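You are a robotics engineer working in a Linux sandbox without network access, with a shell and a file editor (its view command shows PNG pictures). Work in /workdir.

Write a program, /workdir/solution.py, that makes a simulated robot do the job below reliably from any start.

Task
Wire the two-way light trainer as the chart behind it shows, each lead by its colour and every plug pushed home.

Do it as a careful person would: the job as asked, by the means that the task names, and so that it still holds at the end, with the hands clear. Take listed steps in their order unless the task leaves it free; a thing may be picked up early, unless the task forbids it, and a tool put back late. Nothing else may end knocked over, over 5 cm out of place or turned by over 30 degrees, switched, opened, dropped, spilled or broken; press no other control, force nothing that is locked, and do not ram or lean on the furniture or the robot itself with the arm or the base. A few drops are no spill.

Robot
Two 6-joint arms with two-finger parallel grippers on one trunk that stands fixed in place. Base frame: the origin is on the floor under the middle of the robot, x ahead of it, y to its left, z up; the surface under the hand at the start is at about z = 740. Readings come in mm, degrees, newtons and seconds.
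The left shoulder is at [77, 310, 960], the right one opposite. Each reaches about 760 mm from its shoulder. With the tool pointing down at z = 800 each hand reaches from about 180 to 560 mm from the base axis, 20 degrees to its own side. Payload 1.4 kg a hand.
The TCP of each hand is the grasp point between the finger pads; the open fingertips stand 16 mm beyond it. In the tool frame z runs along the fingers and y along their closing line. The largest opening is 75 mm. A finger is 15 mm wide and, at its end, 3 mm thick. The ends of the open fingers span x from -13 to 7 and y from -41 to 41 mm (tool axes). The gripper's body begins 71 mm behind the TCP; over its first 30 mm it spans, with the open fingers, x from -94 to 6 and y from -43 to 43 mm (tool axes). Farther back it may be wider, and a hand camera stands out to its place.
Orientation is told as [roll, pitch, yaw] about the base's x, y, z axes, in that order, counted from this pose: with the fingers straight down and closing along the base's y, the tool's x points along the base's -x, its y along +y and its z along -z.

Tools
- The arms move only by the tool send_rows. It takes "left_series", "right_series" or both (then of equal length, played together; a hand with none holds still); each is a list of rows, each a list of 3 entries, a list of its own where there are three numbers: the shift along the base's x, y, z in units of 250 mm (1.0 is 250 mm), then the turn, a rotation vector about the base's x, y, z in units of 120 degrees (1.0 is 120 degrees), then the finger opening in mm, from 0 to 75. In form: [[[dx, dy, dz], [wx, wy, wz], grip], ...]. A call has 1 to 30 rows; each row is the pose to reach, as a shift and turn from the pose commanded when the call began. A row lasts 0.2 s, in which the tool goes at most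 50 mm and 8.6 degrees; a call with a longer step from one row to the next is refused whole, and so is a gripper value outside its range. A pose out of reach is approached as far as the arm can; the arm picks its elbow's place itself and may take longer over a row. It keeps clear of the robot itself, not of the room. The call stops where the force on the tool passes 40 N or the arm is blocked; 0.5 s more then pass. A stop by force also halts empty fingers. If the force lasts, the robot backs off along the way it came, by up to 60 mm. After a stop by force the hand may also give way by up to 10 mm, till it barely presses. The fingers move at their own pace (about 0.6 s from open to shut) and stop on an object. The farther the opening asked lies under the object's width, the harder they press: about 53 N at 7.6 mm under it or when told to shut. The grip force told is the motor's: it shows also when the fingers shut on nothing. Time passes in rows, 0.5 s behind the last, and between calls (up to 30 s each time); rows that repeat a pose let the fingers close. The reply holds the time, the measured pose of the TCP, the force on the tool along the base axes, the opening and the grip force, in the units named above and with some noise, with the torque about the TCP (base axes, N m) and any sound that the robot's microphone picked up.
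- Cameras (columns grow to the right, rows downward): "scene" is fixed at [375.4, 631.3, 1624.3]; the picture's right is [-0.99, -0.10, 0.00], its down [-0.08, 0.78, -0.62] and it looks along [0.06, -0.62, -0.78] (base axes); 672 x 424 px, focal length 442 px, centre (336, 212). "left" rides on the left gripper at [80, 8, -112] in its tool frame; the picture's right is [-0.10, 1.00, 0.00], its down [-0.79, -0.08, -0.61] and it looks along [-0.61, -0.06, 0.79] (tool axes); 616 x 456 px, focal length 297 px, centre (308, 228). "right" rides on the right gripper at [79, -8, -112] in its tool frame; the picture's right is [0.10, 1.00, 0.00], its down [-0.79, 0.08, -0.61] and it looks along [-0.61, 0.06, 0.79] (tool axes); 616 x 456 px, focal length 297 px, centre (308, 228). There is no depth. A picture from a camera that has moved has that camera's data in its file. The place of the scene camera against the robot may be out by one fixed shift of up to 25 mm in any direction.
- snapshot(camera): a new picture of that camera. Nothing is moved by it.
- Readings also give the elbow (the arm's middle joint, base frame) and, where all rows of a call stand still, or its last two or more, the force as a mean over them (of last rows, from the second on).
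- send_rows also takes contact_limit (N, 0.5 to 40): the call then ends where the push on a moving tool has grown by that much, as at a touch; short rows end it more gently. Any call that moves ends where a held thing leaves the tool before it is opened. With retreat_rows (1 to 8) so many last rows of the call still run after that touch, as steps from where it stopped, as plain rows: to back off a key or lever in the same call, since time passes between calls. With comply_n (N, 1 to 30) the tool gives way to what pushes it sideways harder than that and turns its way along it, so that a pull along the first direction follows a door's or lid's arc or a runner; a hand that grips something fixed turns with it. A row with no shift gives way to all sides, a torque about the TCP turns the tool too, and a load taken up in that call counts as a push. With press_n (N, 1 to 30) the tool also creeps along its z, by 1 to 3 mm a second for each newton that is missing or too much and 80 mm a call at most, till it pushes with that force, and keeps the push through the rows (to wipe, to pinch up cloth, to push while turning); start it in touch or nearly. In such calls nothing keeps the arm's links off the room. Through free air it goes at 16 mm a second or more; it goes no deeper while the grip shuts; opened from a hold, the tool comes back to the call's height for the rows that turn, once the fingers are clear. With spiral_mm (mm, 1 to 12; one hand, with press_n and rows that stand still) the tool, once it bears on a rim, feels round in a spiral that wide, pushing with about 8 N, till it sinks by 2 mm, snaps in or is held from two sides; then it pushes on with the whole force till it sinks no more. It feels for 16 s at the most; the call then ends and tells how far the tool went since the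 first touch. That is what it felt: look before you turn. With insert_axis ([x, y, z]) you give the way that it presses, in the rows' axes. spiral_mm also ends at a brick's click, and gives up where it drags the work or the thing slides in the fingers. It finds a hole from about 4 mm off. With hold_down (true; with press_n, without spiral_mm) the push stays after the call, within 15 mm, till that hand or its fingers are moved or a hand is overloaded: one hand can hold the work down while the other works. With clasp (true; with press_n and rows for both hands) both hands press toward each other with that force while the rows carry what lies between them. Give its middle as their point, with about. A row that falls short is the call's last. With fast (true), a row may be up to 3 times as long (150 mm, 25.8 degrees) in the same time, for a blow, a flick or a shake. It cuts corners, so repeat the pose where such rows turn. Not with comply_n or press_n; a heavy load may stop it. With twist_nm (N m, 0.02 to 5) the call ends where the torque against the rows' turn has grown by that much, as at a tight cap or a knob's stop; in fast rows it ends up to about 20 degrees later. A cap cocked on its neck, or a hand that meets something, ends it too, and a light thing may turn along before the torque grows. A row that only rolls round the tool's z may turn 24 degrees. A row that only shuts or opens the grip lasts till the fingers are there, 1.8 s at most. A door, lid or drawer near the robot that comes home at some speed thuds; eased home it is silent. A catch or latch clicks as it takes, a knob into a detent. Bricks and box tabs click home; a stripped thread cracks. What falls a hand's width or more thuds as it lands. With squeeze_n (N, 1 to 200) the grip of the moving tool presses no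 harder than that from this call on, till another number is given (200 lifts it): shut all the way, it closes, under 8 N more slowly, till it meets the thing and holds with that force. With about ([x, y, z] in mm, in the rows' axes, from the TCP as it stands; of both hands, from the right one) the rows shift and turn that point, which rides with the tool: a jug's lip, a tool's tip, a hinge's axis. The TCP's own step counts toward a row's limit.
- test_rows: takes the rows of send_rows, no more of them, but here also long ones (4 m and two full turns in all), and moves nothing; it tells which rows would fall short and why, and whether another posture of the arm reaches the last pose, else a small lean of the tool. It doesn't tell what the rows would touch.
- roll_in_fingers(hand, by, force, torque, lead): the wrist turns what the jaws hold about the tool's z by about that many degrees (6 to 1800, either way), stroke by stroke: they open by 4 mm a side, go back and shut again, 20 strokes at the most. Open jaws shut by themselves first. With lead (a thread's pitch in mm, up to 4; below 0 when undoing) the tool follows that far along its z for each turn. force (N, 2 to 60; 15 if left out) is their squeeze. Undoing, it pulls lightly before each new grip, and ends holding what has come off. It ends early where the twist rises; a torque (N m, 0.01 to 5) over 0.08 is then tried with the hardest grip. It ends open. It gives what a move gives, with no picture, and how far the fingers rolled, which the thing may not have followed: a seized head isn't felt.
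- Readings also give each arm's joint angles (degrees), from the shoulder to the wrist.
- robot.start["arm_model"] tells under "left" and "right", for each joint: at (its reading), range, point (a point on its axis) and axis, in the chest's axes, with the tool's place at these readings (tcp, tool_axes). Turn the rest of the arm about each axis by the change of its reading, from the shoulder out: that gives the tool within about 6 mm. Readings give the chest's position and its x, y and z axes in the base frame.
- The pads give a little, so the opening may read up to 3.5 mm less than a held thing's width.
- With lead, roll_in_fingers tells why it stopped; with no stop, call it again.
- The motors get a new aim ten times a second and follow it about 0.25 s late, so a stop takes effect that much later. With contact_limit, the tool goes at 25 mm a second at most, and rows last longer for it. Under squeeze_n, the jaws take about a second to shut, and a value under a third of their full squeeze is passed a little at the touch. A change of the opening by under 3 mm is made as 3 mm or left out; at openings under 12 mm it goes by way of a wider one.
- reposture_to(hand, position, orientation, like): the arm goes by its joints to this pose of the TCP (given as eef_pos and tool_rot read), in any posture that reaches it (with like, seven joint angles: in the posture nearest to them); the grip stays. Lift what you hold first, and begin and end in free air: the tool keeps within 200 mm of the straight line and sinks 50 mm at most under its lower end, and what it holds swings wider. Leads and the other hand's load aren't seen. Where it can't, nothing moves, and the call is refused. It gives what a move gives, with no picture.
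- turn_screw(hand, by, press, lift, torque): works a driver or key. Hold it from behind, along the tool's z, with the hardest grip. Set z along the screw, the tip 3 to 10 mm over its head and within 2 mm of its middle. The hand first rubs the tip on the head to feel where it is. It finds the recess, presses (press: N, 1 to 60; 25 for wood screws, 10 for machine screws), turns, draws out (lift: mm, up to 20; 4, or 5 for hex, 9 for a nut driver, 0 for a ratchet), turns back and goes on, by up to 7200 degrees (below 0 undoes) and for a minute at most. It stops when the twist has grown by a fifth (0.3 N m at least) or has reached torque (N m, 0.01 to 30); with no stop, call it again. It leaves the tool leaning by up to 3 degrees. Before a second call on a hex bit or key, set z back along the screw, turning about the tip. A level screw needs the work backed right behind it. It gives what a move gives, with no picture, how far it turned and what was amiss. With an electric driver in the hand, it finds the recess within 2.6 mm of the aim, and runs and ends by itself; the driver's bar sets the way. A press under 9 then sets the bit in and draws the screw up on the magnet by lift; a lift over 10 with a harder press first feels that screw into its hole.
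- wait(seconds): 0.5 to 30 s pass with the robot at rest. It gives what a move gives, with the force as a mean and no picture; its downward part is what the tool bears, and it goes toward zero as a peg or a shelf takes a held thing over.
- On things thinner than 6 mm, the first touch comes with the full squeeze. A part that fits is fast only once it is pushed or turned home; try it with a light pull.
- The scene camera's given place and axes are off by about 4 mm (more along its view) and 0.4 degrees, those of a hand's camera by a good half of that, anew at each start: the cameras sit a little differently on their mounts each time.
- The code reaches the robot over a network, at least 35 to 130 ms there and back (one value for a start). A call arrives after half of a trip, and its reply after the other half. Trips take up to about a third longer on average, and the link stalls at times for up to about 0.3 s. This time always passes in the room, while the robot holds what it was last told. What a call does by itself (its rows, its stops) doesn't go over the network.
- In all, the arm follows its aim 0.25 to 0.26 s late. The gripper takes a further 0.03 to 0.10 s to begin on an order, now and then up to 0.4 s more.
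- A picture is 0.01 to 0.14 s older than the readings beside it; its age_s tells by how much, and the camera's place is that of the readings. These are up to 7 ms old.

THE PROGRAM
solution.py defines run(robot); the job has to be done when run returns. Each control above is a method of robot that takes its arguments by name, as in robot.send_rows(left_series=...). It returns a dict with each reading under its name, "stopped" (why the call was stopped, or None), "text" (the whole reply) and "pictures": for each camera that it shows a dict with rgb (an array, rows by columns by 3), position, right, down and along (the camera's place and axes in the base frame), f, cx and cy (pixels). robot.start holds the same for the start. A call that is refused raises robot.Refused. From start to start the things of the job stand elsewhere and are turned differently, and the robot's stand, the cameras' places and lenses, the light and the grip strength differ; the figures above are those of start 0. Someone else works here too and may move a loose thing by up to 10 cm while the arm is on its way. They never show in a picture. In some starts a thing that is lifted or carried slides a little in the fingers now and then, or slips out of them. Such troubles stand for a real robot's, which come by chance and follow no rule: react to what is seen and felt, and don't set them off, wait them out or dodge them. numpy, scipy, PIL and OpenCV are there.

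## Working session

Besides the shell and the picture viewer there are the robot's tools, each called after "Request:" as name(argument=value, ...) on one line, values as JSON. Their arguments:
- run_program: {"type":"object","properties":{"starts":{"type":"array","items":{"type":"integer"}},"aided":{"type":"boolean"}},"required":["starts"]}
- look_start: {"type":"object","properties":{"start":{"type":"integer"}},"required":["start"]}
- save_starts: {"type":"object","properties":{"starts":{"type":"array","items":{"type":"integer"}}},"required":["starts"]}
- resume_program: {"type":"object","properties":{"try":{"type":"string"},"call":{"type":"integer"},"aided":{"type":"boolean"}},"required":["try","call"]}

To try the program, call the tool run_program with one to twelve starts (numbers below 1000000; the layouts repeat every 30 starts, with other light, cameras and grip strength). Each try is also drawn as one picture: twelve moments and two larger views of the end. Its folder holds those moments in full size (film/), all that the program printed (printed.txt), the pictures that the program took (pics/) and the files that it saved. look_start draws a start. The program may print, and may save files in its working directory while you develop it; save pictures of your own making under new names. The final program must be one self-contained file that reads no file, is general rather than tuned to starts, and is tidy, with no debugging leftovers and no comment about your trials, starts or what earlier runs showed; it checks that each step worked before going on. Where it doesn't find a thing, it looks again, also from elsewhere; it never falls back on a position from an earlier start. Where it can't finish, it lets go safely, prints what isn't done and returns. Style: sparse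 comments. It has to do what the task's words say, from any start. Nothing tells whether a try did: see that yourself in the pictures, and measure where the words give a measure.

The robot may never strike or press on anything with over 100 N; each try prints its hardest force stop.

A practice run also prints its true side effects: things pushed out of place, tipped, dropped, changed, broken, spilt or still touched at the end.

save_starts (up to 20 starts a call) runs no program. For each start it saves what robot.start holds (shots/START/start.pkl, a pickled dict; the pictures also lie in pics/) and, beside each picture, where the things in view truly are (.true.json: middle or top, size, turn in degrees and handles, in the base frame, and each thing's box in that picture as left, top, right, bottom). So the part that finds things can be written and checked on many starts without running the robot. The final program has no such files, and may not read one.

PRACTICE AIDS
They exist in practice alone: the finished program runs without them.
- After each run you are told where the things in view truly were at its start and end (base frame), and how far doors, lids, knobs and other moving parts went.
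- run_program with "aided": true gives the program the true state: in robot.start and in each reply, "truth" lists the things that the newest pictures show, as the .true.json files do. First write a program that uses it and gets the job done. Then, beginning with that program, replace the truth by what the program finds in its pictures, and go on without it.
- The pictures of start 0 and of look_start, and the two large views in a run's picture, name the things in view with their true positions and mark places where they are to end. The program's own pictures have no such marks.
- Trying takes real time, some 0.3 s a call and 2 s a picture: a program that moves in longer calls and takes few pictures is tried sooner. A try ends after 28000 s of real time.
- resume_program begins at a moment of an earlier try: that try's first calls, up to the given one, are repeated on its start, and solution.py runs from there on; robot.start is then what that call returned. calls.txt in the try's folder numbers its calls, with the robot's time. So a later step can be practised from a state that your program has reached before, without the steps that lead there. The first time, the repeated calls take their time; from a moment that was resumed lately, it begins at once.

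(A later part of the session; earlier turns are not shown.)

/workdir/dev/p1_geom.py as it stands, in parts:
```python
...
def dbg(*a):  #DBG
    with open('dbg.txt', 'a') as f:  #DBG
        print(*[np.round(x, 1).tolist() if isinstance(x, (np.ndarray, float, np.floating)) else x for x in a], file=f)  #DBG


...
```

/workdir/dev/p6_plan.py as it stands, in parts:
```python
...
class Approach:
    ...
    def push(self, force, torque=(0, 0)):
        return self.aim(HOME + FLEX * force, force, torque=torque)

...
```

Request:
run_program(starts=[17,9,5,25,7,14,3,27], aided=true)

```text
start 17: the program ran to its end; ended at 1215 s after 769 calls; force stops 3, the hardest at 96 N; side effects: none; picture: runs/015_start17/film.png
truly, at the start (base frame, mm): brown patch lead middle [743.0, -177.0, 743.0]; brown plug middle [691.0, -269.0, 746.0], turned 138.0 degrees; brown plug middle [657.0, -238.0, 746.0], turned 138.0 degrees; black patch lead middle [151.0, -754.0, 743.0]; black plug middle [211.0, -667.0, 746.0], turned -48.0 degrees; black plug middle [242.0, -702.0, 746.0], turned -48.0 degrees; grey patch lead middle [623.0, -79.0, 743.0]; grey plug middle [627.0, -185.0, 746.0], turned 169.0 degrees; grey plug middle [581.0, -176.0, 746.0], turned 169.0 degrees; orange patch lead middle [82.0, -694.0, 743.0]; orange plug middle [148.0, -613.0, 746.0], turned -52.0 degrees; orange plug middle [177.0, -649.0, 746.0], turned -52.0 degrees; blue patch lead middle [175.0, -515.0, 742.0]; blue plug middle [271.0, -393.0, 746.0], turned -47.0 degrees; blue plug middle [302.0, -426.0, 746.0], turned -47.0 degrees; green patch lead middle [622.0, -143.0, 745.0]
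truly, at the end (base frame, mm): brown patch lead middle [405.0, -256.0, 762.0]; brown plug middle [454.0, -342.0, 780.0], turned -135.0 degrees; brown plug middle [492.0, -304.0, 780.0], turned -135.0 degrees; black patch lead middle [349.0, -330.0, 771.0]; black plug middle [426.0, -365.0, 780.0], turned 45.0 degrees; black plug middle [365.0, -431.0, 780.0], turned -135.0 degrees; grey patch lead middle [544.0, -211.0, 743.0]; grey plug middle [448.0, -254.0, 746.0], turned 104.0 degrees; grey plug middle [446.0, -238.0, 746.0], turned 117.0 degrees; orange patch lead middle [221.0, -384.0, 728.0]; orange plug middle [188.0, -362.0, 594.0], turned -22.0 degrees; orange plug middle [314.0, -482.0, 780.0], turned -135.0 degrees; blue patch lead middle [365.0, -354.0, 767.0]; blue plug middle [342.0, -451.0, 746.0], turned 171.0 degrees; blue plug middle [517.0, -279.0, 780.0], turned -134.0 degrees; green patch lead middle [350.0, -385.0, 764.0]
Not done: blue to socket 11, black to socket 5, grey to socket 6, grey to socket 8, orange to socket 10

start 9: the program ran to its end; ended at 1250 s after 653 calls; force stops 0; side effects: none; picture: runs/015_start9/film.png
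truly, at the start (base frame, mm): brown patch lead middle [573.0, 340.0, 744.0]; brown plug middle [607.0, 234.0, 746.0], turned -171.0 degrees; brown plug middle [569.0, 243.0, 746.0], turned -166.0 degrees; black patch lead middle [543.0, -560.0, 743.0]; black plug middle [583.0, -462.0, 746.0], turned -35.0 degrees; black plug middle [620.0, -488.0, 746.0], turned -35.0 degrees; grey patch lead middle [518.0, 332.0, 744.0]; grey plug middle [517.0, 232.0, 746.0], turned 166.0 degrees; grey plug middle [479.0, 230.0, 746.0], turned 170.0 degrees; orange patch lead middle [452.0, -582.0, 743.0]; orange plug middle [415.0, -484.0, 746.0], turned 8.0 degrees; orange plug middle [461.0, -477.0, 746.0], turned 8.0 degrees; blue patch lead middle [443.0, -334.0, 742.0]; blue plug middle [408.0, -190.0, 746.0], turned 18.0 degrees; blue plug middle [452.0, -176.0, 746.0], turned 18.0 degrees; green patch lead middle [397.0, 237.0, 742.0]
truly, at the end (base frame, mm): brown patch lead middle [378.0, 20.0, 762.0]; brown plug middle [463.0, -21.0, 780.0], turned 90.0 degrees; brown plug middle [463.0, 33.0, 780.0], turned -90.0 degrees; black patch lead middle [372.0, -100.0, 762.0]; black plug middle [463.0, -147.0, 780.0], turned -90.0 degrees; black plug middle [463.0, -57.0, 780.0], turned -90.0 degrees; grey patch lead middle [362.0, -10.0, 754.0]; grey plug middle [429.0, 115.0, 746.0], turned -45.0 degrees; grey plug middle [462.0, -93.0, 780.0], turned -90.0 degrees; orange patch lead middle [379.0, -227.0, 759.0]; orange plug middle [463.0, -219.0, 780.0], turned -90.0 degrees; orange plug middle [463.0, -273.0, 780.0], turned -90.0 degrees; blue patch lead middle [443.0, -364.0, 746.0]; blue plug middle [463.0, -309.0, 780.0], turned -90.0 degrees; blue plug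 middle [457.0, -186.0, 746.0], turned 8.0 degrees; green patch lead middle [358.0, -121.0, 753.0]
Traceback (most recent call last):
  File "solution.py", line 1437, in run
    job.attempt(job.wire)
    ~~~~~~~~~~~^^^^^^^^^^
  File "solution.py", line 1393, in attempt
    step(*arguments)
    ~~~~^^^^^^^^^^^^
  File "solution.py", line 1425, in wire
    if not self.attempt(self.plug_in, colour):
           ~~~~~~~~~~~~^^^^^^^^^^^^^^^^^^^^^^
  File "solution.py", line 1393, in attempt
    step(*arguments)
    ~~~~^^^^^^^^^^^^
  File "solution.py", line 1355, in plug_in
    plan, socket = self.hover(colour, sockets)
                   ~~~~~~~~~~^^^^^^^^^^^^^^^^^
  File "solution.py", line 1162, in hover
    self.travel(arm, arm.near(plan.tool.p + [0, 0, 80], *hand_angles(plan.tool.R)))
    ~~~~~~~~~~~^^^^^^^^^^^^^^^^^^^^^^^^^^^^^^^^^^^^^^^^^^^^^^^^^^^^^^^^^^^^^^^^^^^^
  File "solution.py", line 1038, in travel
    self.park(self.arms[1 - self.arms.index(arm)])
    ~~~~~~~~~^^^^^^^^^^^^^^^^^^^^^^^^^^^^^^^^^^^^^
  File "solution.py", line 1033, in park
    self.move(arm, *self.rise(arm, TRANSIT), arm.near(place, azimuth, 0), straight=False)
    ~~~~~~~~~^^^^^^^^^^^^^^^^^^^^^^^^^^^^^^^^^^^^^^^^^^^^^^^^^^^^^^^^^^^^^^^^^^^^^^^^^^^^
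  File "solution.py", line 791, in move
    stopped = self.drive(arm, goals, DITHER if settle else (), **manner)
  File "solution.py", line 785, in drive
    return self.play(arm, route(arm, [arm.cmd, *goals], **manner) + route(arm, [goals[-1], *(goals[-1] + d for d in then)]))
           ~~~~~~~~~^^^^^^^^^^^^^^^^^^^^^^^^^^^^^^^^^^^^^^^^^^^^^^^^^^^^^^^^^^^^^^^^^^^^^^^^^^^^^^^^^^^^^^^^^^^^^^^^^^^^^^^^
  File "solution.py", line 780, in play
    if reply['clock'] > LIMIT: raise TimeoutError  #DBG
                               ^^^^^^^^^^^^^^^^^^
TimeoutError
Not done: blue to socket 2, grey to socket 8

start 5: the program ran to its end; ended at 1252 s after 705 calls; force stops 1, the hardest at 40 N; side effects: none; picture: runs/015_start5/film.png
truly, at the start (base frame, mm): brown patch lead middle [484.0, 402.0, 743.0]; brown plug middle [521.0, 303.0, 746.0], turned -147.0 degrees; black patch lead middle [569.0, -442.0, 743.0]; black plug middle [519.0, -348.0, 746.0], turned 15.0 degrees; black plug middle [564.0, -336.0, 746.0], turned 15.0 degrees; grey patch lead middle [384.0, 319.0, 744.0]; grey plug middle [404.0, 215.0, 746.0], turned 178.0 degrees; grey plug middle [358.0, 218.0, 746.0], turned 178.0 degrees; orange patch lead middle [495.0, -449.0, 743.0]; orange plug middle [427.0, -368.0, 746.0], turned 27.0 degrees; orange plug middle [468.0, -347.0, 746.0], turned 27.0 degrees; blue patch lead middle [355.0, -350.0, 742.0]; blue plug middle [384.0, -198.0, 746.0], turned -19.0 degrees; blue plug middle [428.0, -213.0, 746.0], turned -19.0 degrees; green patch lead middle [403.0, 314.0, 742.0]; green plug middle [434.0, 147.0, 746.0], turned -177.0 degrees
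truly, at the end (base frame, mm): brown patch lead middle [366.0, 108.0, 766.0]; brown plug middle [463.0, 79.0, 780.0], turned -90.0 degrees; brown plug middle [461.0, 133.0, 780.0], turned -90.0 degrees; black patch lead middle [350.0, -94.0, 754.0]; black plug middle [463.0, -47.0, 780.0], turned -90.0 degrees; black plug middle [417.0, -191.0, 776.0], turned -119.0 degrees; grey patch lead middle [390.0, 136.0, 743.0]; grey plug middle [323.0, 57.0, 746.0], turned 131.0 degrees; grey plug middle [316.0, 68.0, 746.0], turned 142.0 degrees; orange patch lead middle [363.0, -144.0, 762.0]; orange plug middle [463.0, -119.0, 780.0], turned -90.0 degrees; orange plug middle [463.0, -173.0, 780.0], turned -90.0 degrees; blue patch lead middle [449.0, 18.0, 773.0]; blue plug middle [463.0, -209.0, 780.0], turned -90.0 degrees; blue plug middle [460.0, 169.0, 780.0], turned -90.0 degrees; green patch lead middle [378.0, -5.0, 761.0]
Traceback (most recent call last):
  File "solution.py", line 1437, in run
    job.attempt(job.wire)
    ~~~~~~~~~~~^^^^^^^^^^
  File "solution.py", line 1393, in attempt
    step(*arguments)
    ~~~~^^^^^^^^^^^^
  File "solution.py", line 1425, in wire
    if not self.attempt(self.plug_in, colour):
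           ~~~~~~~~~~~~^^^^^^^^^^^^^^^^^^^^^^
  File "solution.py", line 1393, in attempt
    step(*arguments)
    ~~~~^^^^^^^^^^^^
  File "solution.py", line 1355, in plug_in
    plan, socket = self.hover(colour, sockets)
                   ~~~~~~~~~~^^^^^^^^^^^^^^^^^
  File "solution.py", line 1155, in hover
    self.search([colour], lambda: self.choose(colour, sockets)[0])
    ~~~~~~~~~~~^^^^^^^^^^^^^^^^^^^^^^^^^^^^^^^^^^^^^^^^^^^^^^^^^^^
  File "solution.py", line 1136, in search
    self.inspect(zone, colours, 170)
    ~~~~~~~~~~~~^^^^^^^^^^^^^^^^^^^^
  File "solution.py", line 1128, in inspect
    self.travel(arm, arm.near(np.r_[point[:2], TABLE + 165] - 85 * rot_z(yaw)[:, 0], yaw, 15))
    ~~~~~~~~~~~^^^^^^^^^^^^^^^^^^^^^^^^^^^^^^^^^^^^^^^^^^^^^^^^^^^^^^^^^^^^^^^^^^^^^^^^^^^^^^^
  File "solution.py", line 1045, in travel
    self.move(arm, *goals, goal, settle=settle, straight=False)
    ~~~~~~~~~^^^^^^^^^^^^^^^^^^^^^^^^^^^^^^^^^^^^^^^^^^^^^^^^^^
  File "solution.py", line 791, in move
    stopped = self.drive(arm, goals, DITHER if settle else (), **manner)
  File "solution.py", line 785, in drive
    return self.play(arm, route(arm, [arm.cmd, *goals], **manner) + route(arm, [goals[-1], *(goals[-1] + d for d in then)]))
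           ~~~~~~~~~^^^^^^^^^^^^^^^^^^^^^^^^^^^^^^^^^^^^^^^^^^^^^^^^^^^^^^^^^^^^^^^^^^^^^^^^^^^^^^^^^^^^^^^^^^^^^^^^^^^^^^^^
  File "solution.py", line 780, in play
    if reply['clock'] > LIMIT: raise TimeoutError  #DBG
                               ^^^^^^^^^^^^^^^^^^
TimeoutError
Not done: blue to socket 2, black to socket 5, grey to socket 6, grey to socket 8

start 25: the program ran to its end; ended at 808 s after 533 calls; force stops 2, the hardest at 49 N; side effects: none; picture: runs/015_start25/film.png
truly, at the start (base frame, mm): brown patch lead middle [569.0, 538.0, 743.0]; brown plug middle [563.0, 432.0, 746.0], turned 164.0 degrees; brown plug middle [519.0, 445.0, 746.0], turned 164.0 degrees; black patch lead middle [707.0, -227.0, 743.0]; black plug middle [647.0, -140.0, 746.0], turned 22.0 degrees; black plug middle [690.0, -123.0, 746.0], turned 22.0 degrees; grey patch lead middle [397.0, 546.0, 743.0]; grey plug middle [453.0, 456.0, 746.0], turned -161.0 degrees; grey plug middle [409.0, 441.0, 746.0], turned -161.0 degrees; orange patch lead middle [516.0, -274.0, 743.0]; orange plug middle [489.0, -172.0, 746.0], turned 2.0 degrees; blue patch lead middle [338.0, -95.0, 742.0]; blue plug middle [349.0, 59.0, 746.0], turned -13.0 degrees; blue plug middle [394.0, 49.0, 746.0], turned -13.0 degrees; green patch lead middle [430.0, 343.0, 744.0]; green plug middle [449.0, 174.0, 746.0], turned 156.0 degrees
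truly, at the end (base frame, mm): brown patch lead middle [367.0, 255.0, 764.0]; brown plug middle [463.0, 229.0, 780.0], turned -90.0 degrees; brown plug middle [463.0, 283.0, 780.0], turned -90.0 degrees; black patch lead middle [372.0, 149.0, 764.0]; black plug middle [463.0, 103.0, 780.0], turned -90.0 degrees; black plug middle [463.0, 193.0, 780.0], turned -90.0 degrees; grey patch lead middle [325.0, 155.0, 715.0]; grey plug middle [463.0, 157.0, 780.0], turned -90.0 degrees; grey plug middle [295.0, 146.0, 564.0], turned -175.0 degrees; orange patch lead middle [368.0, 7.0, 762.0]; orange plug middle [463.0, -23.0, 780.0], turned -90.0 degrees; orange plug middle [463.0, 31.0, 780.0], turned -90.0 degrees; blue patch lead middle [382.0, 130.0, 759.0]; blue plug middle [463.0, -59.0, 780.0], turned -90.0 degrees; blue plug middle [461.0, 319.0, 780.0], turned -90.0 degrees; green patch lead middle [346.0, 293.0, 749.0]
Not done: green to socket 12, grey to socket 8

start 7: the program ran to its end; ended at 789 s after 488 calls; force stops 0; side effects: none; picture: runs/015_start7/film.png
truly, at the start (base frame, mm): brown patch lead middle [639.0, 460.0, 743.0]; brown plug middle [640.0, 355.0, 746.0], turned 168.0 degrees; brown plug middle [595.0, 364.0, 746.0], turned 168.0 degrees; black patch lead middle [537.0, -435.0, 743.0]; black plug middle [500.0, -336.0, 746.0], turned 8.0 degrees; black plug middle [545.0, -329.0, 746.0], turned 8.0 degrees; grey patch lead middle [446.0, 441.0, 743.0]; grey plug middle [481.0, 341.0, 746.0], turned -173.0 degrees; grey plug middle [436.0, 336.0, 746.0], turned -173.0 degrees; orange patch lead middle [373.0, -404.0, 743.0]; orange plug middle [372.0, -298.0, 746.0], turned -12.0 degrees; orange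 plug middle [417.0, -309.0, 746.0], turned -11.0 degrees; blue patch lead middle [368.0, -364.0, 743.0]; blue plug middle [388.0, -210.0, 746.0], turned -15.0 degrees; blue plug middle [433.0, -223.0, 746.0], turned -16.0 degrees; green patch lead middle [392.0, 398.0, 742.0]
truly, at the end (base frame, mm): brown patch lead middle [368.0, 159.0, 762.0]; brown plug middle [463.0, 129.0, 780.0], turned -90.0 degrees; black patch lead middle [378.0, 67.0, 770.0]; black plug middle [462.0, 93.0, 780.0], turned 90.0 degrees; black plug middle [463.0, 3.0, 780.0], turned -90.0 degrees; grey patch lead middle [377.0, 3.0, 774.0]; grey plug middle [463.0, 57.0, 780.0], turned -90.0 degrees; grey plug middle [463.0, -33.0, 780.0], turned 34.0 degrees; orange patch lead middle [407.0, -48.0, 761.0]; orange plug middle [463.0, -69.0, 780.0], turned -90.0 degrees; orange plug middle [463.0, -123.0, 780.0], turned -91.0 degrees; blue patch lead middle [370.0, 28.0, 763.0]; blue plug middle [463.0, -159.0, 780.0], turned -90.0 degrees; green patch lead middle [417.0, 22.0, 756.0]; green plug middle [463.0, -195.0, 780.0], turned -90.0 degrees; brown banded coil middle [380.0, 594.0, 766.0], turned -90.0 degrees
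All plugs are home.

start 14: the program ran to its end; ended at 1252 s after 692 calls; force stops 0; side effects: none; picture: runs/015_start14/film.png
truly, at the start (base frame, mm): brown patch lead middle [666.0, 442.0, 743.0]; brown plug middle [655.0, 337.0, 746.0], turned 161.0 degrees; brown plug middle [612.0, 351.0, 746.0], turned 161.0 degrees; black patch lead middle [644.0, -457.0, 743.0]; black plug middle [643.0, -351.0, 746.0], turned -12.0 degrees; black plug middle [688.0, -361.0, 746.0], turned -12.0 degrees; grey patch lead middle [569.0, 385.0, 743.0]; grey plug middle [607.0, 287.0, 746.0], turned -172.0 degrees; grey plug middle [561.0, 280.0, 746.0], turned -172.0 degrees; orange patch lead middle [554.0, -424.0, 745.0]; orange plug middle [491.0, -340.0, 746.0], turned 25.0 degrees; orange plug middle [533.0, -319.0, 746.0], turned 24.0 degrees; blue patch lead middle [532.0, -388.0, 743.0]; blue plug middle [430.0, -271.0, 746.0], turned 34.0 degrees; blue plug middle [469.0, -246.0, 746.0], turned 34.0 degrees; green patch lead middle [439.0, 305.0, 742.0]
truly, at the end (base frame, mm): brown patch lead middle [417.0, 107.0, 762.0]; brown plug middle [513.0, 79.0, 780.0], turned -90.0 degrees; brown plug middle [513.0, 133.0, 780.0], turned -90.0 degrees; black patch lead middle [413.0, -2.0, 762.0]; black plug middle [513.0, 43.0, 780.0], turned -90.0 degrees; black plug middle [513.0, -47.0, 780.0], turned -90.0 degrees; grey patch lead middle [424.0, -40.0, 759.0]; grey plug middle [513.0, -83.0, 780.0], turned -90.0 degrees; grey plug middle [513.0, 7.0, 780.0], turned -90.0 degrees; orange patch lead middle [418.0, -152.0, 762.0]; orange plug middle [513.0, -173.0, 780.0], turned -91.0 degrees; orange plug middle [513.0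, -119.0, 780.0], turned -90.0 degrees; blue patch lead middle [362.0, -192.0, 743.0]; blue plug middle [512.0, -209.0, 780.0], turned -86.0 degrees; blue plug middle [498.0, -191.0, 746.0], turned -70.0 degrees; green patch lead middle [429.0, -26.0, 757.0]
Traceback (most recent call last):
  File "solution.py", line 1437, in run
    job.attempt(job.wire)
    ~~~~~~~~~~~^^^^^^^^^^
  File "solution.py", line 1393, in attempt
    step(*arguments)
    ~~~~^^^^^^^^^^^^
  File "solution.py", line 1425, in wire
    if not self.attempt(self.plug_in, colour):
           ~~~~~~~~~~~~^^^^^^^^^^^^^^^^^^^^^^
  File "solution.py", line 1393, in attempt
    step(*arguments)
    ~~~~^^^^^^^^^^^^
  File "solution.py", line 1355, in plug_in
    plan, socket = self.hover(colour, sockets)
                   ~~~~~~~~~~^^^^^^^^^^^^^^^^^
  File "solution.py", line 1162, in hover
    self.travel(arm, arm.near(plan.tool.p + [0, 0, 80], *hand_angles(plan.tool.R)))
    ~~~~~~~~~~~^^^^^^^^^^^^^^^^^^^^^^^^^^^^^^^^^^^^^^^^^^^^^^^^^^^^^^^^^^^^^^^^^^^^
  File "solution.py", line 1038, in travel
    self.park(self.arms[1 - self.arms.index(arm)])
    ~~~~~~~~~^^^^^^^^^^^^^^^^^^^^^^^^^^^^^^^^^^^^^
  File "solution.py", line 1033, in park
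    self.move(arm, *self.rise(arm, TRANSIT), arm.near(place, azimuth, 0), straight=False)
    ~~~~~~~~~^^^^^^^^^^^^^^^^^^^^^^^^^^^^^^^^^^^^^^^^^^^^^^^^^^^^^^^^^^^^^^^^^^^^^^^^^^^^
  File "solution.py", line 791, in move
    stopped = self.drive(arm, goals, DITHER if settle else (), **manner)
  File "solution.py", line 785, in drive
    return self.play(arm, route(arm, [arm.cmd, *goals], **manner) + route(arm, [goals[-1], *(goals[-1] + d for d in then)]))
           ~~~~~~~~~^^^^^^^^^^^^^^^^^^^^^^^^^^^^^^^^^^^^^^^^^^^^^^^^^^^^^^^^^^^^^^^^^^^^^^^^^^^^^^^^^^^^^^^^^^^^^^^^^^^^^^^^
  File "solution.py", line 780, in play
    if reply['clock'] > LIMIT: raise TimeoutError  #DBG
                               ^^^^^^^^^^^^^^^^^^
TimeoutError
Not done: blue to socket 2

start 3: the program ran to its end; ended at 1254 s after 700 calls; force stops 0; side effects: none; picture: runs/015_start3/film.png
truly, at the start (base frame, mm): brown patch lead middle [625.0, 293.0, 743.0]; black patch lead middle [577.0, -521.0, 743.0]; black plug middle [573.0, -416.0, 746.0], turned -11.0 degrees; black plug middle [618.0, -424.0, 746.0], turned -11.0 degrees; grey patch lead middle [530.0, 287.0, 744.0]; grey plug middle [558.0, 183.0, 746.0], turned -178.0 degrees; grey plug middle [514.0, 184.0, 746.0], turned -177.0 degrees; orange patch lead middle [497.0, -568.0, 743.0]; orange plug middle [483.0, -464.0, 746.0], turned -4.0 degrees; orange plug middle [529.0, -467.0, 746.0], turned -4.0 degrees; blue patch lead middle [376.0, -380.0, 742.0]; blue plug middle [368.0, -225.0, 746.0], turned -5.0 degrees; blue plug middle [414.0, -229.0, 746.0], turned -5.0 degrees; green patch lead middle [461.0, 247.0, 743.0]; green plug middle [444.0, 81.0, 746.0], turned 166.0 degrees; green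 plug middle [398.0, 86.0, 746.0], turned 165.0 degrees
truly, at the end (base frame, mm): brown patch lead middle [417.0, 8.0, 762.0]; brown plug middle [512.0, -21.0, 780.0], turned -90.0 degrees; brown plug middle [513.0, 33.0, 780.0], turned -90.0 degrees; black patch lead middle [399.0, -180.0, 761.0]; black plug middle [436.0, -291.0, 746.0], turned 173.0 degrees; black plug middle [513.0, -147.0, 780.0], turned -90.0 degrees; grey patch lead middle [434.0, -55.0, 764.0]; grey plug middle [513.0, -93.0, 780.0], turned 92.0 degrees; grey plug middle [461.0, 61.0, 748.0], turned 151.0 degrees; orange patch lead middle [424.0, -231.0, 765.0]; orange plug middle [512.0, -219.0, 780.0], turned 107.0 degrees; orange plug middle [513.0, -273.0, 780.0], turned -90.0 degrees; blue patch lead middle [432.0, -121.0, 757.0]; blue plug middle [513.0, -309.0, 780.0], turned -91.0 degrees; blue plug middle [513.0, 69.0, 780.0], turned -89.0 degrees; green patch lead middle [452.0, -115.0, 759.0]
Traceback (most recent call last):
  File "solution.py", line 1437, in run
    job.attempt(job.wire)
    ~~~~~~~~~~~^^^^^^^^^^
  File "solution.py", line 1393, in attempt
    step(*arguments)
    ~~~~^^^^^^^^^^^^
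  File "solution.py", line 1425, in wire
    if not self.attempt(self.plug_in, colour):
           ~~~~~~~~~~~~^^^^^^^^^^^^^^^^^^^^^^
  File "solution.py", line 1393, in attempt
    step(*arguments)
    ~~~~^^^^^^^^^^^^
  File "solution.py", line 1355, in plug_in
    plan, socket = self.hover(colour, sockets)
                   ~~~~~~~~~~^^^^^^^^^^^^^^^^^
  File "solution.py", line 1162, in hover
    self.travel(arm, arm.near(plan.tool.p + [0, 0, 80], *hand_angles(plan.tool.R)))
    ~~~~~~~~~~~^^^^^^^^^^^^^^^^^^^^^^^^^^^^^^^^^^^^^^^^^^^^^^^^^^^^^^^^^^^^^^^^^^^^
  File "solution.py", line 1045, in travel
    self.move(arm, *goals, goal, settle=settle, straight=False)
    ~~~~~~~~~^^^^^^^^^^^^^^^^^^^^^^^^^^^^^^^^^^^^^^^^^^^^^^^^^^
  File "solution.py", line 791, in move
    stopped = self.drive(arm, goals, DITHER if settle else (), **manner)
  File "solution.py", line 785, in drive
    return self.play(arm, route(arm, [arm.cmd, *goals], **manner) + route(arm, [goals[-1], *(goals[-1] + d for d in then)]))
           ~~~~~~~~~^^^^^^^^^^^^^^^^^^^^^^^^^^^^^^^^^^^^^^^^^^^^^^^^^^^^^^^^^^^^^^^^^^^^^^^^^^^^^^^^^^^^^^^^^^^^^^^^^^^^^^^^
  File "solution.py", line 780, in play
    if reply['clock'] > LIMIT: raise TimeoutError  #DBG
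                               ^^^^^^^^^^^^^^^^^^
TimeoutError
Not done: black to socket 5, grey to socket 8

start 27: the program ran to its end; ended at 1215 s after 743 calls; force stops 5, the hardest at 42 N; side effects: none; picture: runs/015_start27/film.png
truly, at the start (base frame, mm): brown patch lead middle [677.0, 391.0, 743.0]; brown plug middle [704.0, 288.0, 746.0], turned -178.0 degrees; brown plug middle [658.0, 287.0, 746.0], turned -178.0 degrees; black patch lead middle [707.0, -405.0, 743.0]; black plug middle [644.0, -320.0, 746.0], turned 24.0 degrees; black plug middle [686.0, -301.0, 746.0], turned 24.0 degrees; grey patch lead middle [428.0, 378.0, 743.0]; grey plug middle [465.0, 279.0, 746.0], turned -147.0 degrees; orange patch lead middle [543.0, -451.0, 743.0]; orange plug middle [467.0, -380.0, 746.0], turned 34.0 degrees; orange plug middle [505.0, -353.0, 746.0], turned 35.0 degrees; blue patch lead middle [392.0, -253.0, 742.0]; blue plug middle [388.0, -98.0, 746.0], turned -7.0 degrees; blue plug middle [434.0, -103.0, 746.0], turned -7.0 degrees; green patch lead middle [396.0, 220.0, 742.0]; green plug middle [417.0, 51.0, 746.0], turned 180.0 degrees
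truly, at the end (base frame, mm): brown patch lead middle [418.0, 107.0, 762.0]; brown plug middle [513.0, 79.0, 780.0], turned -90.0 degrees; brown plug middle [513.0, 133.0, 780.0], turned -90.0 degrees; black patch lead middle [411.0, -103.0, 752.0]; black plug middle [513.0, -47.0, 780.0], turned -90.0 degrees; black plug middle [498.0, -192.0, 746.0], turned -121.0 degrees; grey patch lead middle [421.0, -36.0, 764.0]; grey plug middle [513.0, -83.0, 780.0], turned -90.0 degrees; grey plug middle [513.0, 7.0, 780.0], turned -90.0 degrees; orange patch lead middle [475.0, -178.0, 763.0]; orange plug middle [513.0, -173.0, 780.0], turned 20.0 degrees; orange plug middle [511.0, -79.0, 746.0], turned 87.0 degrees; blue patch lead middle [442.0, -24.0, 760.0]; blue plug middle [513.0, -209.0, 780.0], turned -90.0 degrees; blue plug middle [513.0, 169.0, 780.0], turned -90.0 degrees; green patch lead middle [440.0, -18.0, 762.0]
Not done: black to socket 5, orange to socket 9
```

```bash
cd /workdir/runs; for s in 17 9 5 25 7 14 3 27; do echo "--- $s: $(tail -1 015_start$s/dbg.txt)"; grep -h "SETBACK" 015_start$s/dbg.txt | cut -c1-70 | sort | uniq -c | sort -rn; done
```

```text
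--- 17: END 1215.1 [4, 5, 7, 9, 10] MB 169 cpu 74.5
      9   SETBACK the fingers stand on something
      8   SETBACK the plug is not where it was
      5   SETBACK the plug has left the fingers
      5   SETBACK no plug within reach was found
      3   SETBACK a pose is out of reach
      2   SETBACK the plug has not gone in
      2   SETBACK the hand is held back
      2   SETBACK a lead is caught
      1   SETBACK stopped in row 6 (right hand): the force on the tool passed 
      1   SETBACK stopped in row 2 (right hand): the force on the tool passed 
      1   SETBACK another cord is between the fingers
--- 9: END 1250.1 [1, 7] MB 164 cpu 96.6
      5   SETBACK no plug could be made out
      3   SETBACK the plug is not where it was
      2   SETBACK no plug within reach was found
      1   SETBACK the plug has left the fingers
--- 5: END 1251.6 [1, 4, 5, 7] MB 171 cpu 59.3
      3   SETBACK the plug is not where it was
      3   SETBACK the pin does not find the socket
      2   SETBACK the plug has left the fingers
      2   SETBACK the fingers stand on something
      1   SETBACK the plug has not gone in
      1   SETBACK the grip is not clean
      1   SETBACK no plug within reach was found
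      1   SETBACK a pose is out of reach
      1   SETBACK a lead is caught
--- 25: END 807.7 [7, 11] MB 183 cpu 49.8
      6   SETBACK no plug within reach was found
      3   SETBACK the plug has left the fingers
      2   SETBACK stopped in row 5 (left hand): the force on the tool passed i
      1   SETBACK the plug is not where it was
      1   SETBACK the pin does not find the socket
--- 7: END 788.5 [] MB 183 cpu 37.7
      2   SETBACK the fingers stand on something
      1   SETBACK the pin does not find the socket
--- 14: END 1251.8 [1] MB 177 cpu 99.7
      5   SETBACK the plug is not where it was
      4   SETBACK no plug could be made out
      2   SETBACK the pin does not find the socket
      2   SETBACK the fingers stand on something
      1   SETBACK a lead is caught
--- 3: END 1253.6 [4, 7] MB 185 cpu 79.0
     10   SETBACK the plug is not where it was
      7   SETBACK no plug could be made out
      2   SETBACK no plug within reach was found
--- 27: END 1215.1 [4, 8] MB 185 cpu 143.4
      4   SETBACK the grip is not clean
      4   SETBACK no plug could be made out
      3   SETBACK the hand is held back
      3   SETBACK no plug within reach was found
      2   SETBACK the plug is not where it was
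      2   SETBACK another cord is between the fingers
      1   SETBACK the hand met something on its way down
      1   SETBACK the fingers stand on something
      1   SETBACK stopped in row 7 (right hand): the force on the tool passed 
      1   SETBACK stopped in row 5 (right hand): the force on the tool passed 
      1   SETBACK stopped in row 4 (right hand): the force on the tool passed 
      1   SETBACK stopped in row 3 (right hand): the force on the tool passed 
```

```bash
cd /workdir/runs; for s in 17 9 5 25 7 14 3 27; do echo "--- $s"; python3 - $s <<'E'
import sys,re
out=[];att=0;push=[]
for l in open(f'015_start{sys.argv[1]}/dbg.txt'):
    if l.startswith('   tried'): att+=1
    if l.startswith('   push'): push.append(l.split()[1])
    if l.startswith('== again'): out.append('AGAIN')
    if l.startswith('   eased'):
        out.append(f"{att}:{push[-1][:2] if push else 12}{'' if last else '!'}"); att=0; push=[]
    if 'does not find' in l and 'SETBACK' in l: out.append('miss'); att=0
    if l.startswith('   push'): last='True' in l
    if l.startswith('   tried'): last=True
print(' '.join(out))
E
done
```

```text
--- 17
1:17 3:22 1:24! AGAIN 1:17 AGAIN 1:17 1:32! AGAIN 0:32! 1:23! 1:17 1:32! 1:17 2:27
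--- 9
1:22 1:23! AGAIN 0:22 1:22 1:17 1:23 2:32! AGAIN 0:22 1:17 1:27 1:17 1:22
--- 5
1:17 1:17 1:22 2:32! AGAIN 0:32! 1:28! AGAIN 0:32! AGAIN 0:32! AGAIN 0:32! AGAIN 0:32! AGAIN 0:32! AGAIN 0:32! AGAIN 0:32! miss miss 2:26! AGAIN 0:17 miss 1:27! AGAIN 0:17 1:25! AGAIN 0:22 1:17 AGAIN 0:17
--- 25
1:17 1:17 1:17 1:17 2:22 1:31! AGAIN 0:32 1:22 1:22 miss 1:17 1:17
--- 7
1:22 1:17 1:22 miss 1:24! AGAIN 0:22 1:17 1:17 1:17 2:22 1:27 1:22 1:17 2:17
--- 14
1:17 1:17 1:22 2:17 1:17 1:27 1:26! AGAIN 0:17 1:17 1:17 miss 1:17 miss 1:32! AGAIN 0:22
--- 3
1:17 1:17 1:23 1:17 1:23! AGAIN 0:17 1:23! AGAIN 0:17 1:17 3:25! AGAIN 0:17 1:22 2:17
--- 27
1:24! AGAIN 0:22 1:17 1:22 1:17 1:22 1:12 1:22 1:22 1:17 1:22
```

```bash
cd /workdir/runs; cat > ../dev/lg.sh <<'E'
#!/bin/bash
# lg.sh run from to [extra-exclude]
awk -v a=$2 -v b=$3 '/^== /{t=($2=="again")?$NF:$3} t+0>=a && t+0<=b' /workdir/runs/*$1/dbg.txt | grep -v "sight\|     true$\|shift\|${4:-zzzz}" | sed 's#turn/tilt/roll/skew##; s/\.0\b//g; s/, /,/g' | cut -c1-150
E
chmod +x ../dev/lg.sh; grep -n "!!" 015_start17/dbg.txt | grep -v snap | cut -c1-150 | head -30; ../dev/lg.sh 015_start17 1 420 "before\|hold\|met\|eased\|true\|seen" | head -120
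```

```text
30:  !! lag [0.3, -1.7, 3.2, -0.1, 0.0, -0.2] q [4.9, 59.2, 34.3, 58.8, 91.2, 1.5] F [2.9, -0.1, 0.2]
78:  !! lag [3.4, -2.0, 1.5, 4.2, 1.2, 2.0] q [-37.2, -18.4, 136.4, 53.7, 89.9, -0.8] F [-0.2, -1.7, -0.3]
82:  !! lag [1.6, -2.3, 1.7, 4.3, 1.2, 2.0] q [-37.1, -18.4, 136.4, 53.7, 89.9, -0.7] F [0.7, -1.1, 0.2]
90:  !! lag [0.8, -0.5, 3.2, -2.6, 0.1, 1.1] q [17.4, 28.7, 98.9, 40.4, 66.9, -83.9] F [0.8, -0.2, 1.0]
131:  !! caught [-2.7, -1.1, 0.3, -1.0, 9.9, -2.4] F [9.1, 4.5, -1.4]
134:  !! lag [0.9, -15.4, -6.3, 21.7, 0.8, 0.5] q [-20.7, 11.5, 150.6, 23.6, 117.1, 107.1] F [1.2, 0.5, 1.7]
138:  !! lag [-0.2, -18.5, -7.4, 26.2, -1.4, -0.5] q [-20.7, 12.3, 150.7, 21.6, 117.9, 106.8] F [0.3, -1.4, 5.3]
141:  !! lag [-0.9, -3.4, -1.0, 0.9, 0.4, -1.3] q [-22.8, 12.1, 147.1, 28.4, 116.2, 86.9] F [0.6, -0.3, -0.1]
148:  !! lag [-0.2, 5.3, -0.8, -4.8, -0.6, -0.0] q [-55.7, -2.7, 152.8, 3.1, 86.9, -8.7] F [0.2, -0.7, -0.1]
150:  !! lag [-0.2, 5.1, -0.7, -4.8, -0.7, -0.1] q [-55.6, -2.5, 152.8, 3.0, 86.9, -8.7] F [-0.7, 1.5, 0.8]
152:  !! lag [-0.2, 5.1, -0.7, -4.8, -0.7, -0.1] q [-55.6, -2.5, 152.8, 3.0, 86.9, -8.7] F [-0.7, 0.9, 0.3]
164:  !! lag [-0.1, 5.8, -2.7, -10.1, -1.0, 0.1] q [-55.0, -18.3, 145.4, 36.6, 87.9, -8.2] F [-1.1, -0.5, -1.5]
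165:  !! lag [17.3, 1.7, -3.1, 11.4, 2.1, 9.4] q [-54.0, -22.4, 141.4, 46.5, 89.0, -8.2] F [-0.2, 0.2, -1.0]
169:  !! lag [0.2, 3.7, -0.2, -0.6, 0.7, 0.5] q [-54.2, 3.2, 141.0, 1.8, 85.8, -7.2] F [-7.3, 6.2, 17.7]
193:  !! lag [-0.7, 3.2, 1.4, -3.7, 0.6, -1.6] q [-53.2, 3.6, 139.4, 4.8, 85.9, -5.2] F [-5.5, 7.0, 15.3]
217:  !! lag [-3.3, -2.8, 2.6, 2.9, -1.5, -3.3] q [-41.8, -18.6, 136.1, 55.2, 92.6, 4.4] F [1.0, 0.8, -0.3]
233:  !! 375.7 stopped in row 3 (right hand): the force on the tool passed its limit at 58 N (the reading None
234:  !! caught [0.0, 0.0, 0.0, 0.0, 0.0, 0.0] F [1.2, 0.3, 0.9]
237:  !! caught [79.1, -21.6, -2.7, 32.4, 18.1, 19.2] F [2.8, 8.5, 15.1]
239:  !! 383.7 stopped in row 14 (right hand): the arm was blocked (hand on something outside); the comma None
242:  !! lag [1.9, -3.3, 5.4, -0.3, 5.4, 2.5] q [-91.9, 66.4, 35.7, 54.2, 68.6, -58.3] F [1.6, 5.4, -0.6]
246:  !! lag [0.4, 2.0, -6.5, 5.2, 1.0, 0.6] q [-92.9, 68.8, 42.6, 21.0, 93.5, 52.1] F [-0.3, 2.6, -0.3]
296:  !! lag [-5.2, -1.9, 2.8, 1.1, -0.3, -0.7] q [-30.4, -18.9, 135.4, 56.9, 91.4, 1.8] F [0.9, -0.4, 0.2]
377:  !! lag [0.0, 3.6, 0.4, -4.2, -0.0, 0.0] q [-46.6, -0.4, 150.7, 3.2, 90.4, -0.4] F [-0.9, 0.1, -0.4]
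379:  !! lag [0.0, 3.6, 0.4, -4.2, -0.0, 0.0] q [-46.6, -0.3, 150.7, 3.1, 90.4, -0.4] F [-1.2, 0.9, -1.1]
381:  !! lag [0.0, 3.6, 0.4, -4.2, -0.0, 0.0] q [-46.6, -0.3, 150.7, 3.1, 90.4, -0.4] F [-0.6, 1.1, 0.4]
395:  !! lag [0.0, -14.5, -8.7, 23.2, 0.7, -0.0] q [-26.6, 3.2, 158.3, 12.6, 110.9, 77.9] F [1.0, -0.2, -1.4]
399:  !! 646.1 stopped in row 2 (right hand): the force on the tool passed its limit at 96 N (the reading None
401:  !! 646.8 stopped in row 1 (right hand): the arm was blocked (hand on something outside); the comman None
404:  !! 649.5 stopped in row 6 (right hand): the force on the tool passed its limit at 89 N (the reading None
== green 35 []
 plan green 0 right 35.3 [-32.1,201.7] -100  180 25 -16 0 False
  scan 12 green 0.68@[-31,199,-100] 0.66@[-76,206,-98]
  scan 13 green 0.64@[-77,207,-98] 0.64@[-31,200,-101]
  touch [2.1,-1.2,0.5] gap 0.5 F [-0.4,0.6,4.9]
  grip 11.5 [0.3,0,-0.1]
  lifted 14 11.2 stray 0
  rest 3.6 [-116,-18,-34] -60 clutter 0
== green 62.1 []
 plan green 11 right 3.7 [-115.4,-19.4] -60.3  0 25 0 0 True
  scan 15 green 0.73@[-115,-19,-61]
  scan 16 green 0.71@[-115,-21,-61]
  touch [-2,3.2,0.1] gap 0.1 F [0.6,0,3.6]
  grip 11.2 [-0.7,0.2,-0.2]
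  lifted 17 10.8 stray 0
   tried [17.2,1,0.5] F [-8.3,-1,-3]
  !! 96.9 None snap
   push 17 [23,1.4,1] F [-14.2,0.8,0.6] True
  !! lag [3.4,-2,1.5,4.2,1.2,2] q [-37.2,-18.4,136.4,53.7,89.9,-0.8] F [-0.2,-1.7,-0.3]
  scan 19 green
== green 105 [11]
  !! lag [1.6,-2.3,1.7,4.3,1.2,2] q [-37.1,-18.4,136.4,53.7,89.9,-0.7] F [0.7,-1.1,0.2]
  scan 20 green
  scan 21 green
  scan 22 green 0.42@[-152,237,157]
 plan green 0 right 4.2 [-152.4,237.3] 157.4  0 25 -8 -10 True
  !! lag [0.8,-0.5,3.2,-2.6,0.1,1.1] q [17.4,28.7,98.9,40.4,66.9,-83.9] F [0.8,-0.2,1]
  scan 23 green 0.71@[-153,238,153]
  scan 24 green 0.69@[-153,238,153]
  touch [-1.5,1.9,0.6] gap 0.5 F [0.1,0.4,4]
  grip 11.2 [-0.1,-0.2,-0.2]
  lifted 25 11.2 stray 0
   tried [6.2,-0.7,2.1] F [-12.4,-0.1,1.5]
   tried [7.3,-1.6,4.2] F [-13.2,-0.6,0.2]
   tried [16.1,-3.1,-0.1] F [-11,-0.6,-1.2]
   push 17 [19.7,-3.6,0.5] F [-15.6,1.8,1.1] False
  !! 170.9 None snap
   push 22 [24.9,-4,0.6] F [-18.7,-0.7,2.3] True
== blue 176.8 [0,11]
 plan blue 10 right 5.8 [-101.4,-75.9] 87.6  0 16 0 0 True
  scan 31 blue 0.78@[-101,-80,91] 0.73@[-54,-79,88]
  scan 32 blue 0.76@[-102,-79,92] 0.70@[-55,-77,88]
  touch [0.2,-0.5,1] gap 1 F [0,-2.4,5.5]
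  grip 11.8 [-1,0.8,-0.2]
  lifted 33 11.5 stray 0
  !! caught [-2.7,-1.1,0.3,-1,9.9,-2.4] F [9.1,4.5,-1.4]
  setback with plug: a lead is caught
  rest 10 [-128,-108,-34] -80 clutter 0.10000000149011612
  !! lag [0.9,-15.4,-6.3,21.7,0.8,0.5] q [-20.7,11.5,150.6,23.6,117.1,107.1] F [1.2,0.5,1.7]
  SETBACK a lead is caught
== blue 209.6 [0,11]
 plan blue 10 right 5.6 [-122.9,-109.3] -79.7  0 25 0 0 True
  !! lag [-0.2,-18.5,-7.4,26.2,-1.4,-0.5] q [-20.7,12.3,150.7,21.6,117.9,106.8] F [0.3,-1.4,5.3]
  scan 34 blue 0.65@[-49,-78,31] 0.60@[-116,-116,-64]
  !! lag [-0.9,-3.4,-1,0.9,0.4,-1.3] q [-22.8,12.1,147.1,28.4,116.2,86.9] F [0.6,-0.3,-0.1]
  scan 35 blue 0.69@[-50,-78,33] 0.65@[-125,-120,-67]
  touch [-2.1,0.3,0.3] gap 0.4 F [0.3,2.1,11.8]
  grip 11.2 [1.1,-1,-0.4]
  lifted 36 11.2 stray 0
  !! lag [-0.2,5.3,-0.8,-4.8,-0.6,-0] q [-55.7,-2.7,152.8,3.1,86.9,-8.7] F [0.2,-0.7,-0.1]
  !! lag [-0.2,5.1,-0.7,-4.8,-0.7,-0.1] q [-55.6,-2.5,152.8,3,86.9,-8.7] F [-0.7,1.5,0.8]
  !! lag [-0.2,5.1,-0.7,-4.8,-0.7,-0.1] q [-55.6,-2.5,152.8,3,86.9,-8.7] F [-0.7,0.9,0.3]
   tried [8.3,-3.8,50.1] F [-0,-0.8,-1.6]
   push 17 [73.9,-1.1,84.4] F [-1.6,0,-0.3] False
   push 22 [101.3,-3.5,116.5] F [-1.1,0.6,-0.3] False
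   push 24.4 [114.1,-3.5,133.6] F [-0.1,-0.1,-1.9] False
   push 24.4 [115.2,-3.5,135.1] F [0.2,-0.2,0] False
  !! lag [-0.1,5.8,-2.7,-10.1,-1,0.1] q [-55,-18.3,145.4,36.6,87.9,-8.2] F [-1.1,-0.5,-1.5]
  !! lag [17.3,1.7,-3.1,11.4,2.1,9.4] q [-54,-22.4,141.4,46.5,89,-8.2] F [-0.2,0.2,-1]
  scan 38 blue 0.58@[-41,-75,88] 0.36@[-39,-143,-8]
== again 10 right -22.3 43.2 24.9 250.8
  !! lag [0.2,3.7,-0.2,-0.6,0.7,0.5] q [-54.2,3.2,141,1.8,85.8,-7.2] F [-7.3,6.2,17.7]
  SETBACK the hand is held back
== blue 256.1 [0,10,11]
 plan blue 1 right 6 [-41.3,-74.7] 88.1  0 25 -8 -10 True
  scan 39 blue 0.75@[-44,-76,89]
  scan 40 blue 0.74@[-44,-77,88]
  touch [-0.1,2.6,0.3] gap 0.4 F [-2.4,0.1,8.1]
  grip 11.2 [0.2,-0.2,-0.5]
  lifted 41 11.2 stray 0
   tried [17,-3.9,0.6] F [-11.6,-2.2,1.5]
  !! 294.4 None snap
   push 17 [23.5,-4.1,0.9] F [-17.3,-3,3.8] True
== again 10 right -22.3 43.2 24.9 299.9
  !! lag [-0.7,3.2,1.4,-3.7,0.6,-1.6] q [-53.2,3.6,139.4,4.8,85.9,-5.2] F [-5.5,7,15.3]
  SETBACK the hand is held back
== black 306.6 [0,1,10,11]
 plan black 6 right 4.6 [-94.1,-133.4] 50.1  0 25 8 0 True
  scan 43 black
 plan black 6 right 7.7 [100.7,-311.2] 89.8  0 25 8 -10 True
  scan 44 black 0.73@[97,-311,88] 0.54@[50,-309,87]
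  scan 45 black 0.60@[96,-310,88] 0.53@[49,-309,85]
  touch [-0.6,-2.2,3.5] gap 3.4 F [-0.7,0.9,3.8]
  grip 11.2 [1.2,-1.5,-0.9]
  lifted 46 11.2 stray 0
   tried [15.4,-0.6,0.2] F [-9.8,-0.8,0]
  !! 346.8 None snap
   push 17 [22.8,-0.5,1] F [-13.4,1.4,1.1] True
  !! lag [-3.3,-2.8,2.6,2.9,-1.5,-3.3] q [-41.8,-18.6,136.1,55.2,92.6,4.4] F [1,0.8,-0.3]
  scan 48 black
== black 354.4 [0,1,6,10,11]
 plan black 4 right 6.1 [49.8,-308.3] 84.7  0 34 0 -10 True
  scan 49 black 0.49@[-56,-281,-56]
 plan black 4 right 2.5 [-56.3,-281] -56.3  0 25 8 0 True
  scan 50 black 0.39@[-47,-288,-57]
  scan 51 black 0.36@[-47,-291,-59]
  touch [-2.4,1.1,3] gap 2.9 F [0.1,0.1,2.7]
  grip 11.2 [-0.8,0.5,-0.5]
  lifted 52 11.2 stray 0
  !! 375.7 stopped in row 3 (right hand): the force on the tool passed its limit at 58 N (the reading None
  !! caught [0,0,0,0,0,0] F [1.2,0.3,0.9]
  setback with plug: a lead is caught
  rest 11.6 [-116,-252,-34] -100 clutter 0
  !! caught [79.1,-21.6,-2.7,32.4,18.1,19.2] F [2.8,8.5,15.1]
  SETBACK a lead is caught
== black 383.7 [0,1,6,10,11]
 plan black 4 right 6.1 [111.3,-540.9] 13  0 25 -8 0 True
  !! lag [1.9,-3.3,5.4,-0.3,5.4,2.5] q [-91.9,66.4,35.7,54.2,68.6,-58.3] F [1.6,5.4,-0.6]
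  scan 53 black 0.35@[183,-638,89]
 plan black 4 right 59.1 [183,-638.5] 89.4  180 34 32 0 False
```

```bash
cd /workdir/runs; ../dev/lg.sh 015_start9 1 560 "before\|hold\|met\|eased\|seen\|push\|snap\|tried\|grip" | head -130
```

```text
== green 74.9 []
 plan green 0 left 8.7 [-28.7,208.6] -81.8  0 25 16 0 True
  scan 23 green 0.73@[-27,204,-81] 0.65@[-72,198,-83]
  scan 24 green 0.69@[-28,206,-81]
  touch [-2.7,-4,-2.7] gap -2.5 F [-0.8,0.8,5.4]
  lifted 25 10.7 stray 0
  scan 27 green 0.62@[-48,177,-33]
== green 119.6 [0]
 plan green 11 right 3.6 [-48.3,176.5] -33.3  0 25 8 0 True
  scan 28 green 0.77@[-48,178,-31]
     true [-53,171,-33]
  scan 29 green 0.73@[-48,179,-31]
     true [-53,171,-33]
  touch [-2.3,-3.9,-1.4] gap -1.3 F [-1.5,-0.7,4.3]
  lifted 30 11 stray 0
== again 11 right -43.4 14.5 30.5 172
== blue 191 [0,11]
 plan blue 10 right 4.2 [-57.5,-79.9] 105.7  0 25 -8 -10 True
  scan 34 blue 0.73@[-58,-79,107] 0.72@[-14,-66,108]
     true [-66,-83,107] [-22,-70,107]
  scan 35 blue 0.70@[-58,-81,107]
     true [-66,-83,107] [-22,-70,107]
  touch [0.2,3.9,-2.7] gap -2.6 F [0.3,-0.3,4.3]
  lifted 36 11 stray 0
  scan 38 blue
     true [-22,-71,100]
== blue 233.1 [0,10,11]
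  scan 39 blue 0.33@[-14,-67,97]
     true [-22,-71,100]
 plan blue 1 right 44.7 [-13.6,-66.8] 97.2  0 25 -32 -20 True
  scan 40 blue 0.75@[-13,-65,102]
     true [-22,-71,100]
  scan 41 blue 0.57@[-13,-69,102]
     true [-22,-71,100]
  touch [0.4,5.7,-1.8] gap -2.4 F [-3.9,-0.3,7.3]
  SETBACK the plug has left the fingers
== blue 248.3 [0,10,11]
 plan blue 1 right 61.8 [-13.1,-68.4] 101.6  0 25 -32 0 True
  scan 42 blue 0.56@[-7,-70,96]
     true [-17,-73,97]
  scan 43 blue
     true [-17,-73,97]
  scan 44 blue
     true [-17,-73,97]
  scan 45 blue
     true [-17,-73,97]
  scan 46 blue
     true [-17,-73,97]
  scan 47 blue
     true [-17,-73,97]
  scan 48 blue
     true [-17,-73,97]
  SETBACK no plug within reach was found
== orange 270.9 [0,10,11]
 plan orange 9 right 7.7 [-5,-365.3] 97.6  0 25 0 -20 True
  scan 49 orange 0.82@[-6,-365,98] 0.81@[-51,-372,99]
     true [-65,-377,97] [-19,-371,97]
  scan 50 orange 0.80@[-7,-367,97]
     true [-65,-377,97] [-19,-371,97]
  touch [1.7,-0,-1] gap -1 F [1.6,-0.6,4.3]
  lifted 51 11 stray 0
  scan 53 orange 0.81@[-105,-236,-92]
     true [-114,-240,-94]
== orange 315.8 [0,9,10,11]
 plan orange 8 right 1.4 [-104.6,-235.7] -92.4  0 25 0 0 True
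  scan 54 orange 0.83@[-103,-234,-93]
     true [-114,-240,-94]
  scan 55 orange 0.81@[-103,-234,-94]
     true [-114,-240,-94]
  touch [-0.9,-1.1,-1.6] gap -1.6 F [-1,0.3,3.3]
  lifted 56 11 stray 0
== grey 357.9 [0,8,9,10,11]
 plan grey 5 left 0.3 [12.7,362.7] -98.9  0 25 0 0 True
  scan 58 grey 0.66@[12,360,-101] 0.58@[50,361,-103]
     true [50,353,-105] [11,352,-101]
  scan 59 grey 0.62@[12,362,-100] 0.56@[49,364,-102]
     true [50,353,-105] [11,352,-101]
  touch [1.5,-0,-2.1] gap -2.2 F [-0.9,-0.1,1.8]
  lifted 60 11 stray 0
  scan 64 grey
     true [-18,252,45]
== again 5 left -46 10.9 32 430.9
== grey 451.5 [0,5,8,9,10,11]
  scan 67 grey
     true [-18,252,45]
  scan 68 grey
     true [-18,252,45]
  scan 69 grey
     true [-18,252,45]
  scan 70 grey 0.40@[-16,260,43]
     true [-18,252,45]
 plan grey 7 right 22.5 [-15.9,260.4] 42.9  0 34 -24 -10 True
  scan 71 grey 0.48@[-18,255,-131]
     true [-18,252,45]
 plan grey 7 left 51.6 [-17.9,254.9] -131.2  0 34 32 20 True
  scan 72 grey 0.43@[-14,257,44]
     true [-18,252,45]
 plan grey 7 right 28.1 [-14.3,257] 44.4  0 25 -32 10 True
  scan 73 grey 0.50@[-19,256,-132]
     true [-18,252,45]
 plan grey 7 left 45.8 [-19.3,256.2] -131.7  0 34 32 20 True
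  scan 74 grey 0.43@[-14,257,44]
     true [-18,252,45]
 plan grey 7 right 28.9 [-14.1,257] 44.4  0 25 -32 10 True
  !! lag [0.1,2.1,-3.2,1.9,0.7,0.6] q [56.2,67.3,37.5,49.6,117,-13.8] F [-1.3,-2.2,0.3]
  scan 75 grey 0.52@[-19,256,-131]
     true [-18,252,45]
 plan grey 7 left 45 [-19.5,256.4] -131.4  0 34 32 20 True
  scan 76 grey 0.41@[-14,257,45]
     true [-18,252,45]
  SETBACK no plug could be made out
== grey 535 [0,5,8,9,10,11]
 plan grey 7 right 27.6 [-14.4,257.2] 45.1  0 25 -32 10 True
  scan 77 grey 0.46@[-19,257,-132]
     true [-18,252,45]
 plan grey 7 left 45.7 [-19.3,256.6] -131.5  0 34 32 20 True
  scan 78 grey 0.43@[-14,257,44]
     true [-18,252,45]
 plan grey 7 right 29.5 [-13.9,257.2] 43.9  0 25 -32 10 True
  scan 79 grey 0.48@[-19,256,-131]
     true [-18,252,45]
 plan grey 7 left 47.7 [-18.8,256.2] -131.2  0 34 32 20 True
  scan 80 grey 0.43@[-14,257,44]
     true [-18,252,45]
 plan grey 7 right 29.8 [-13.8,257] 43.8  0 25 -32 10 True
  scan 81 grey 0.47@[-20,257,-132]
     true [-18,252,45]
 plan grey 7 left 44.8 [-19.5,256.6] -132.1  0 34 32 20 True
  scan 82 grey 0.42@[-14,258,44]
     true [-18,252,45]
```

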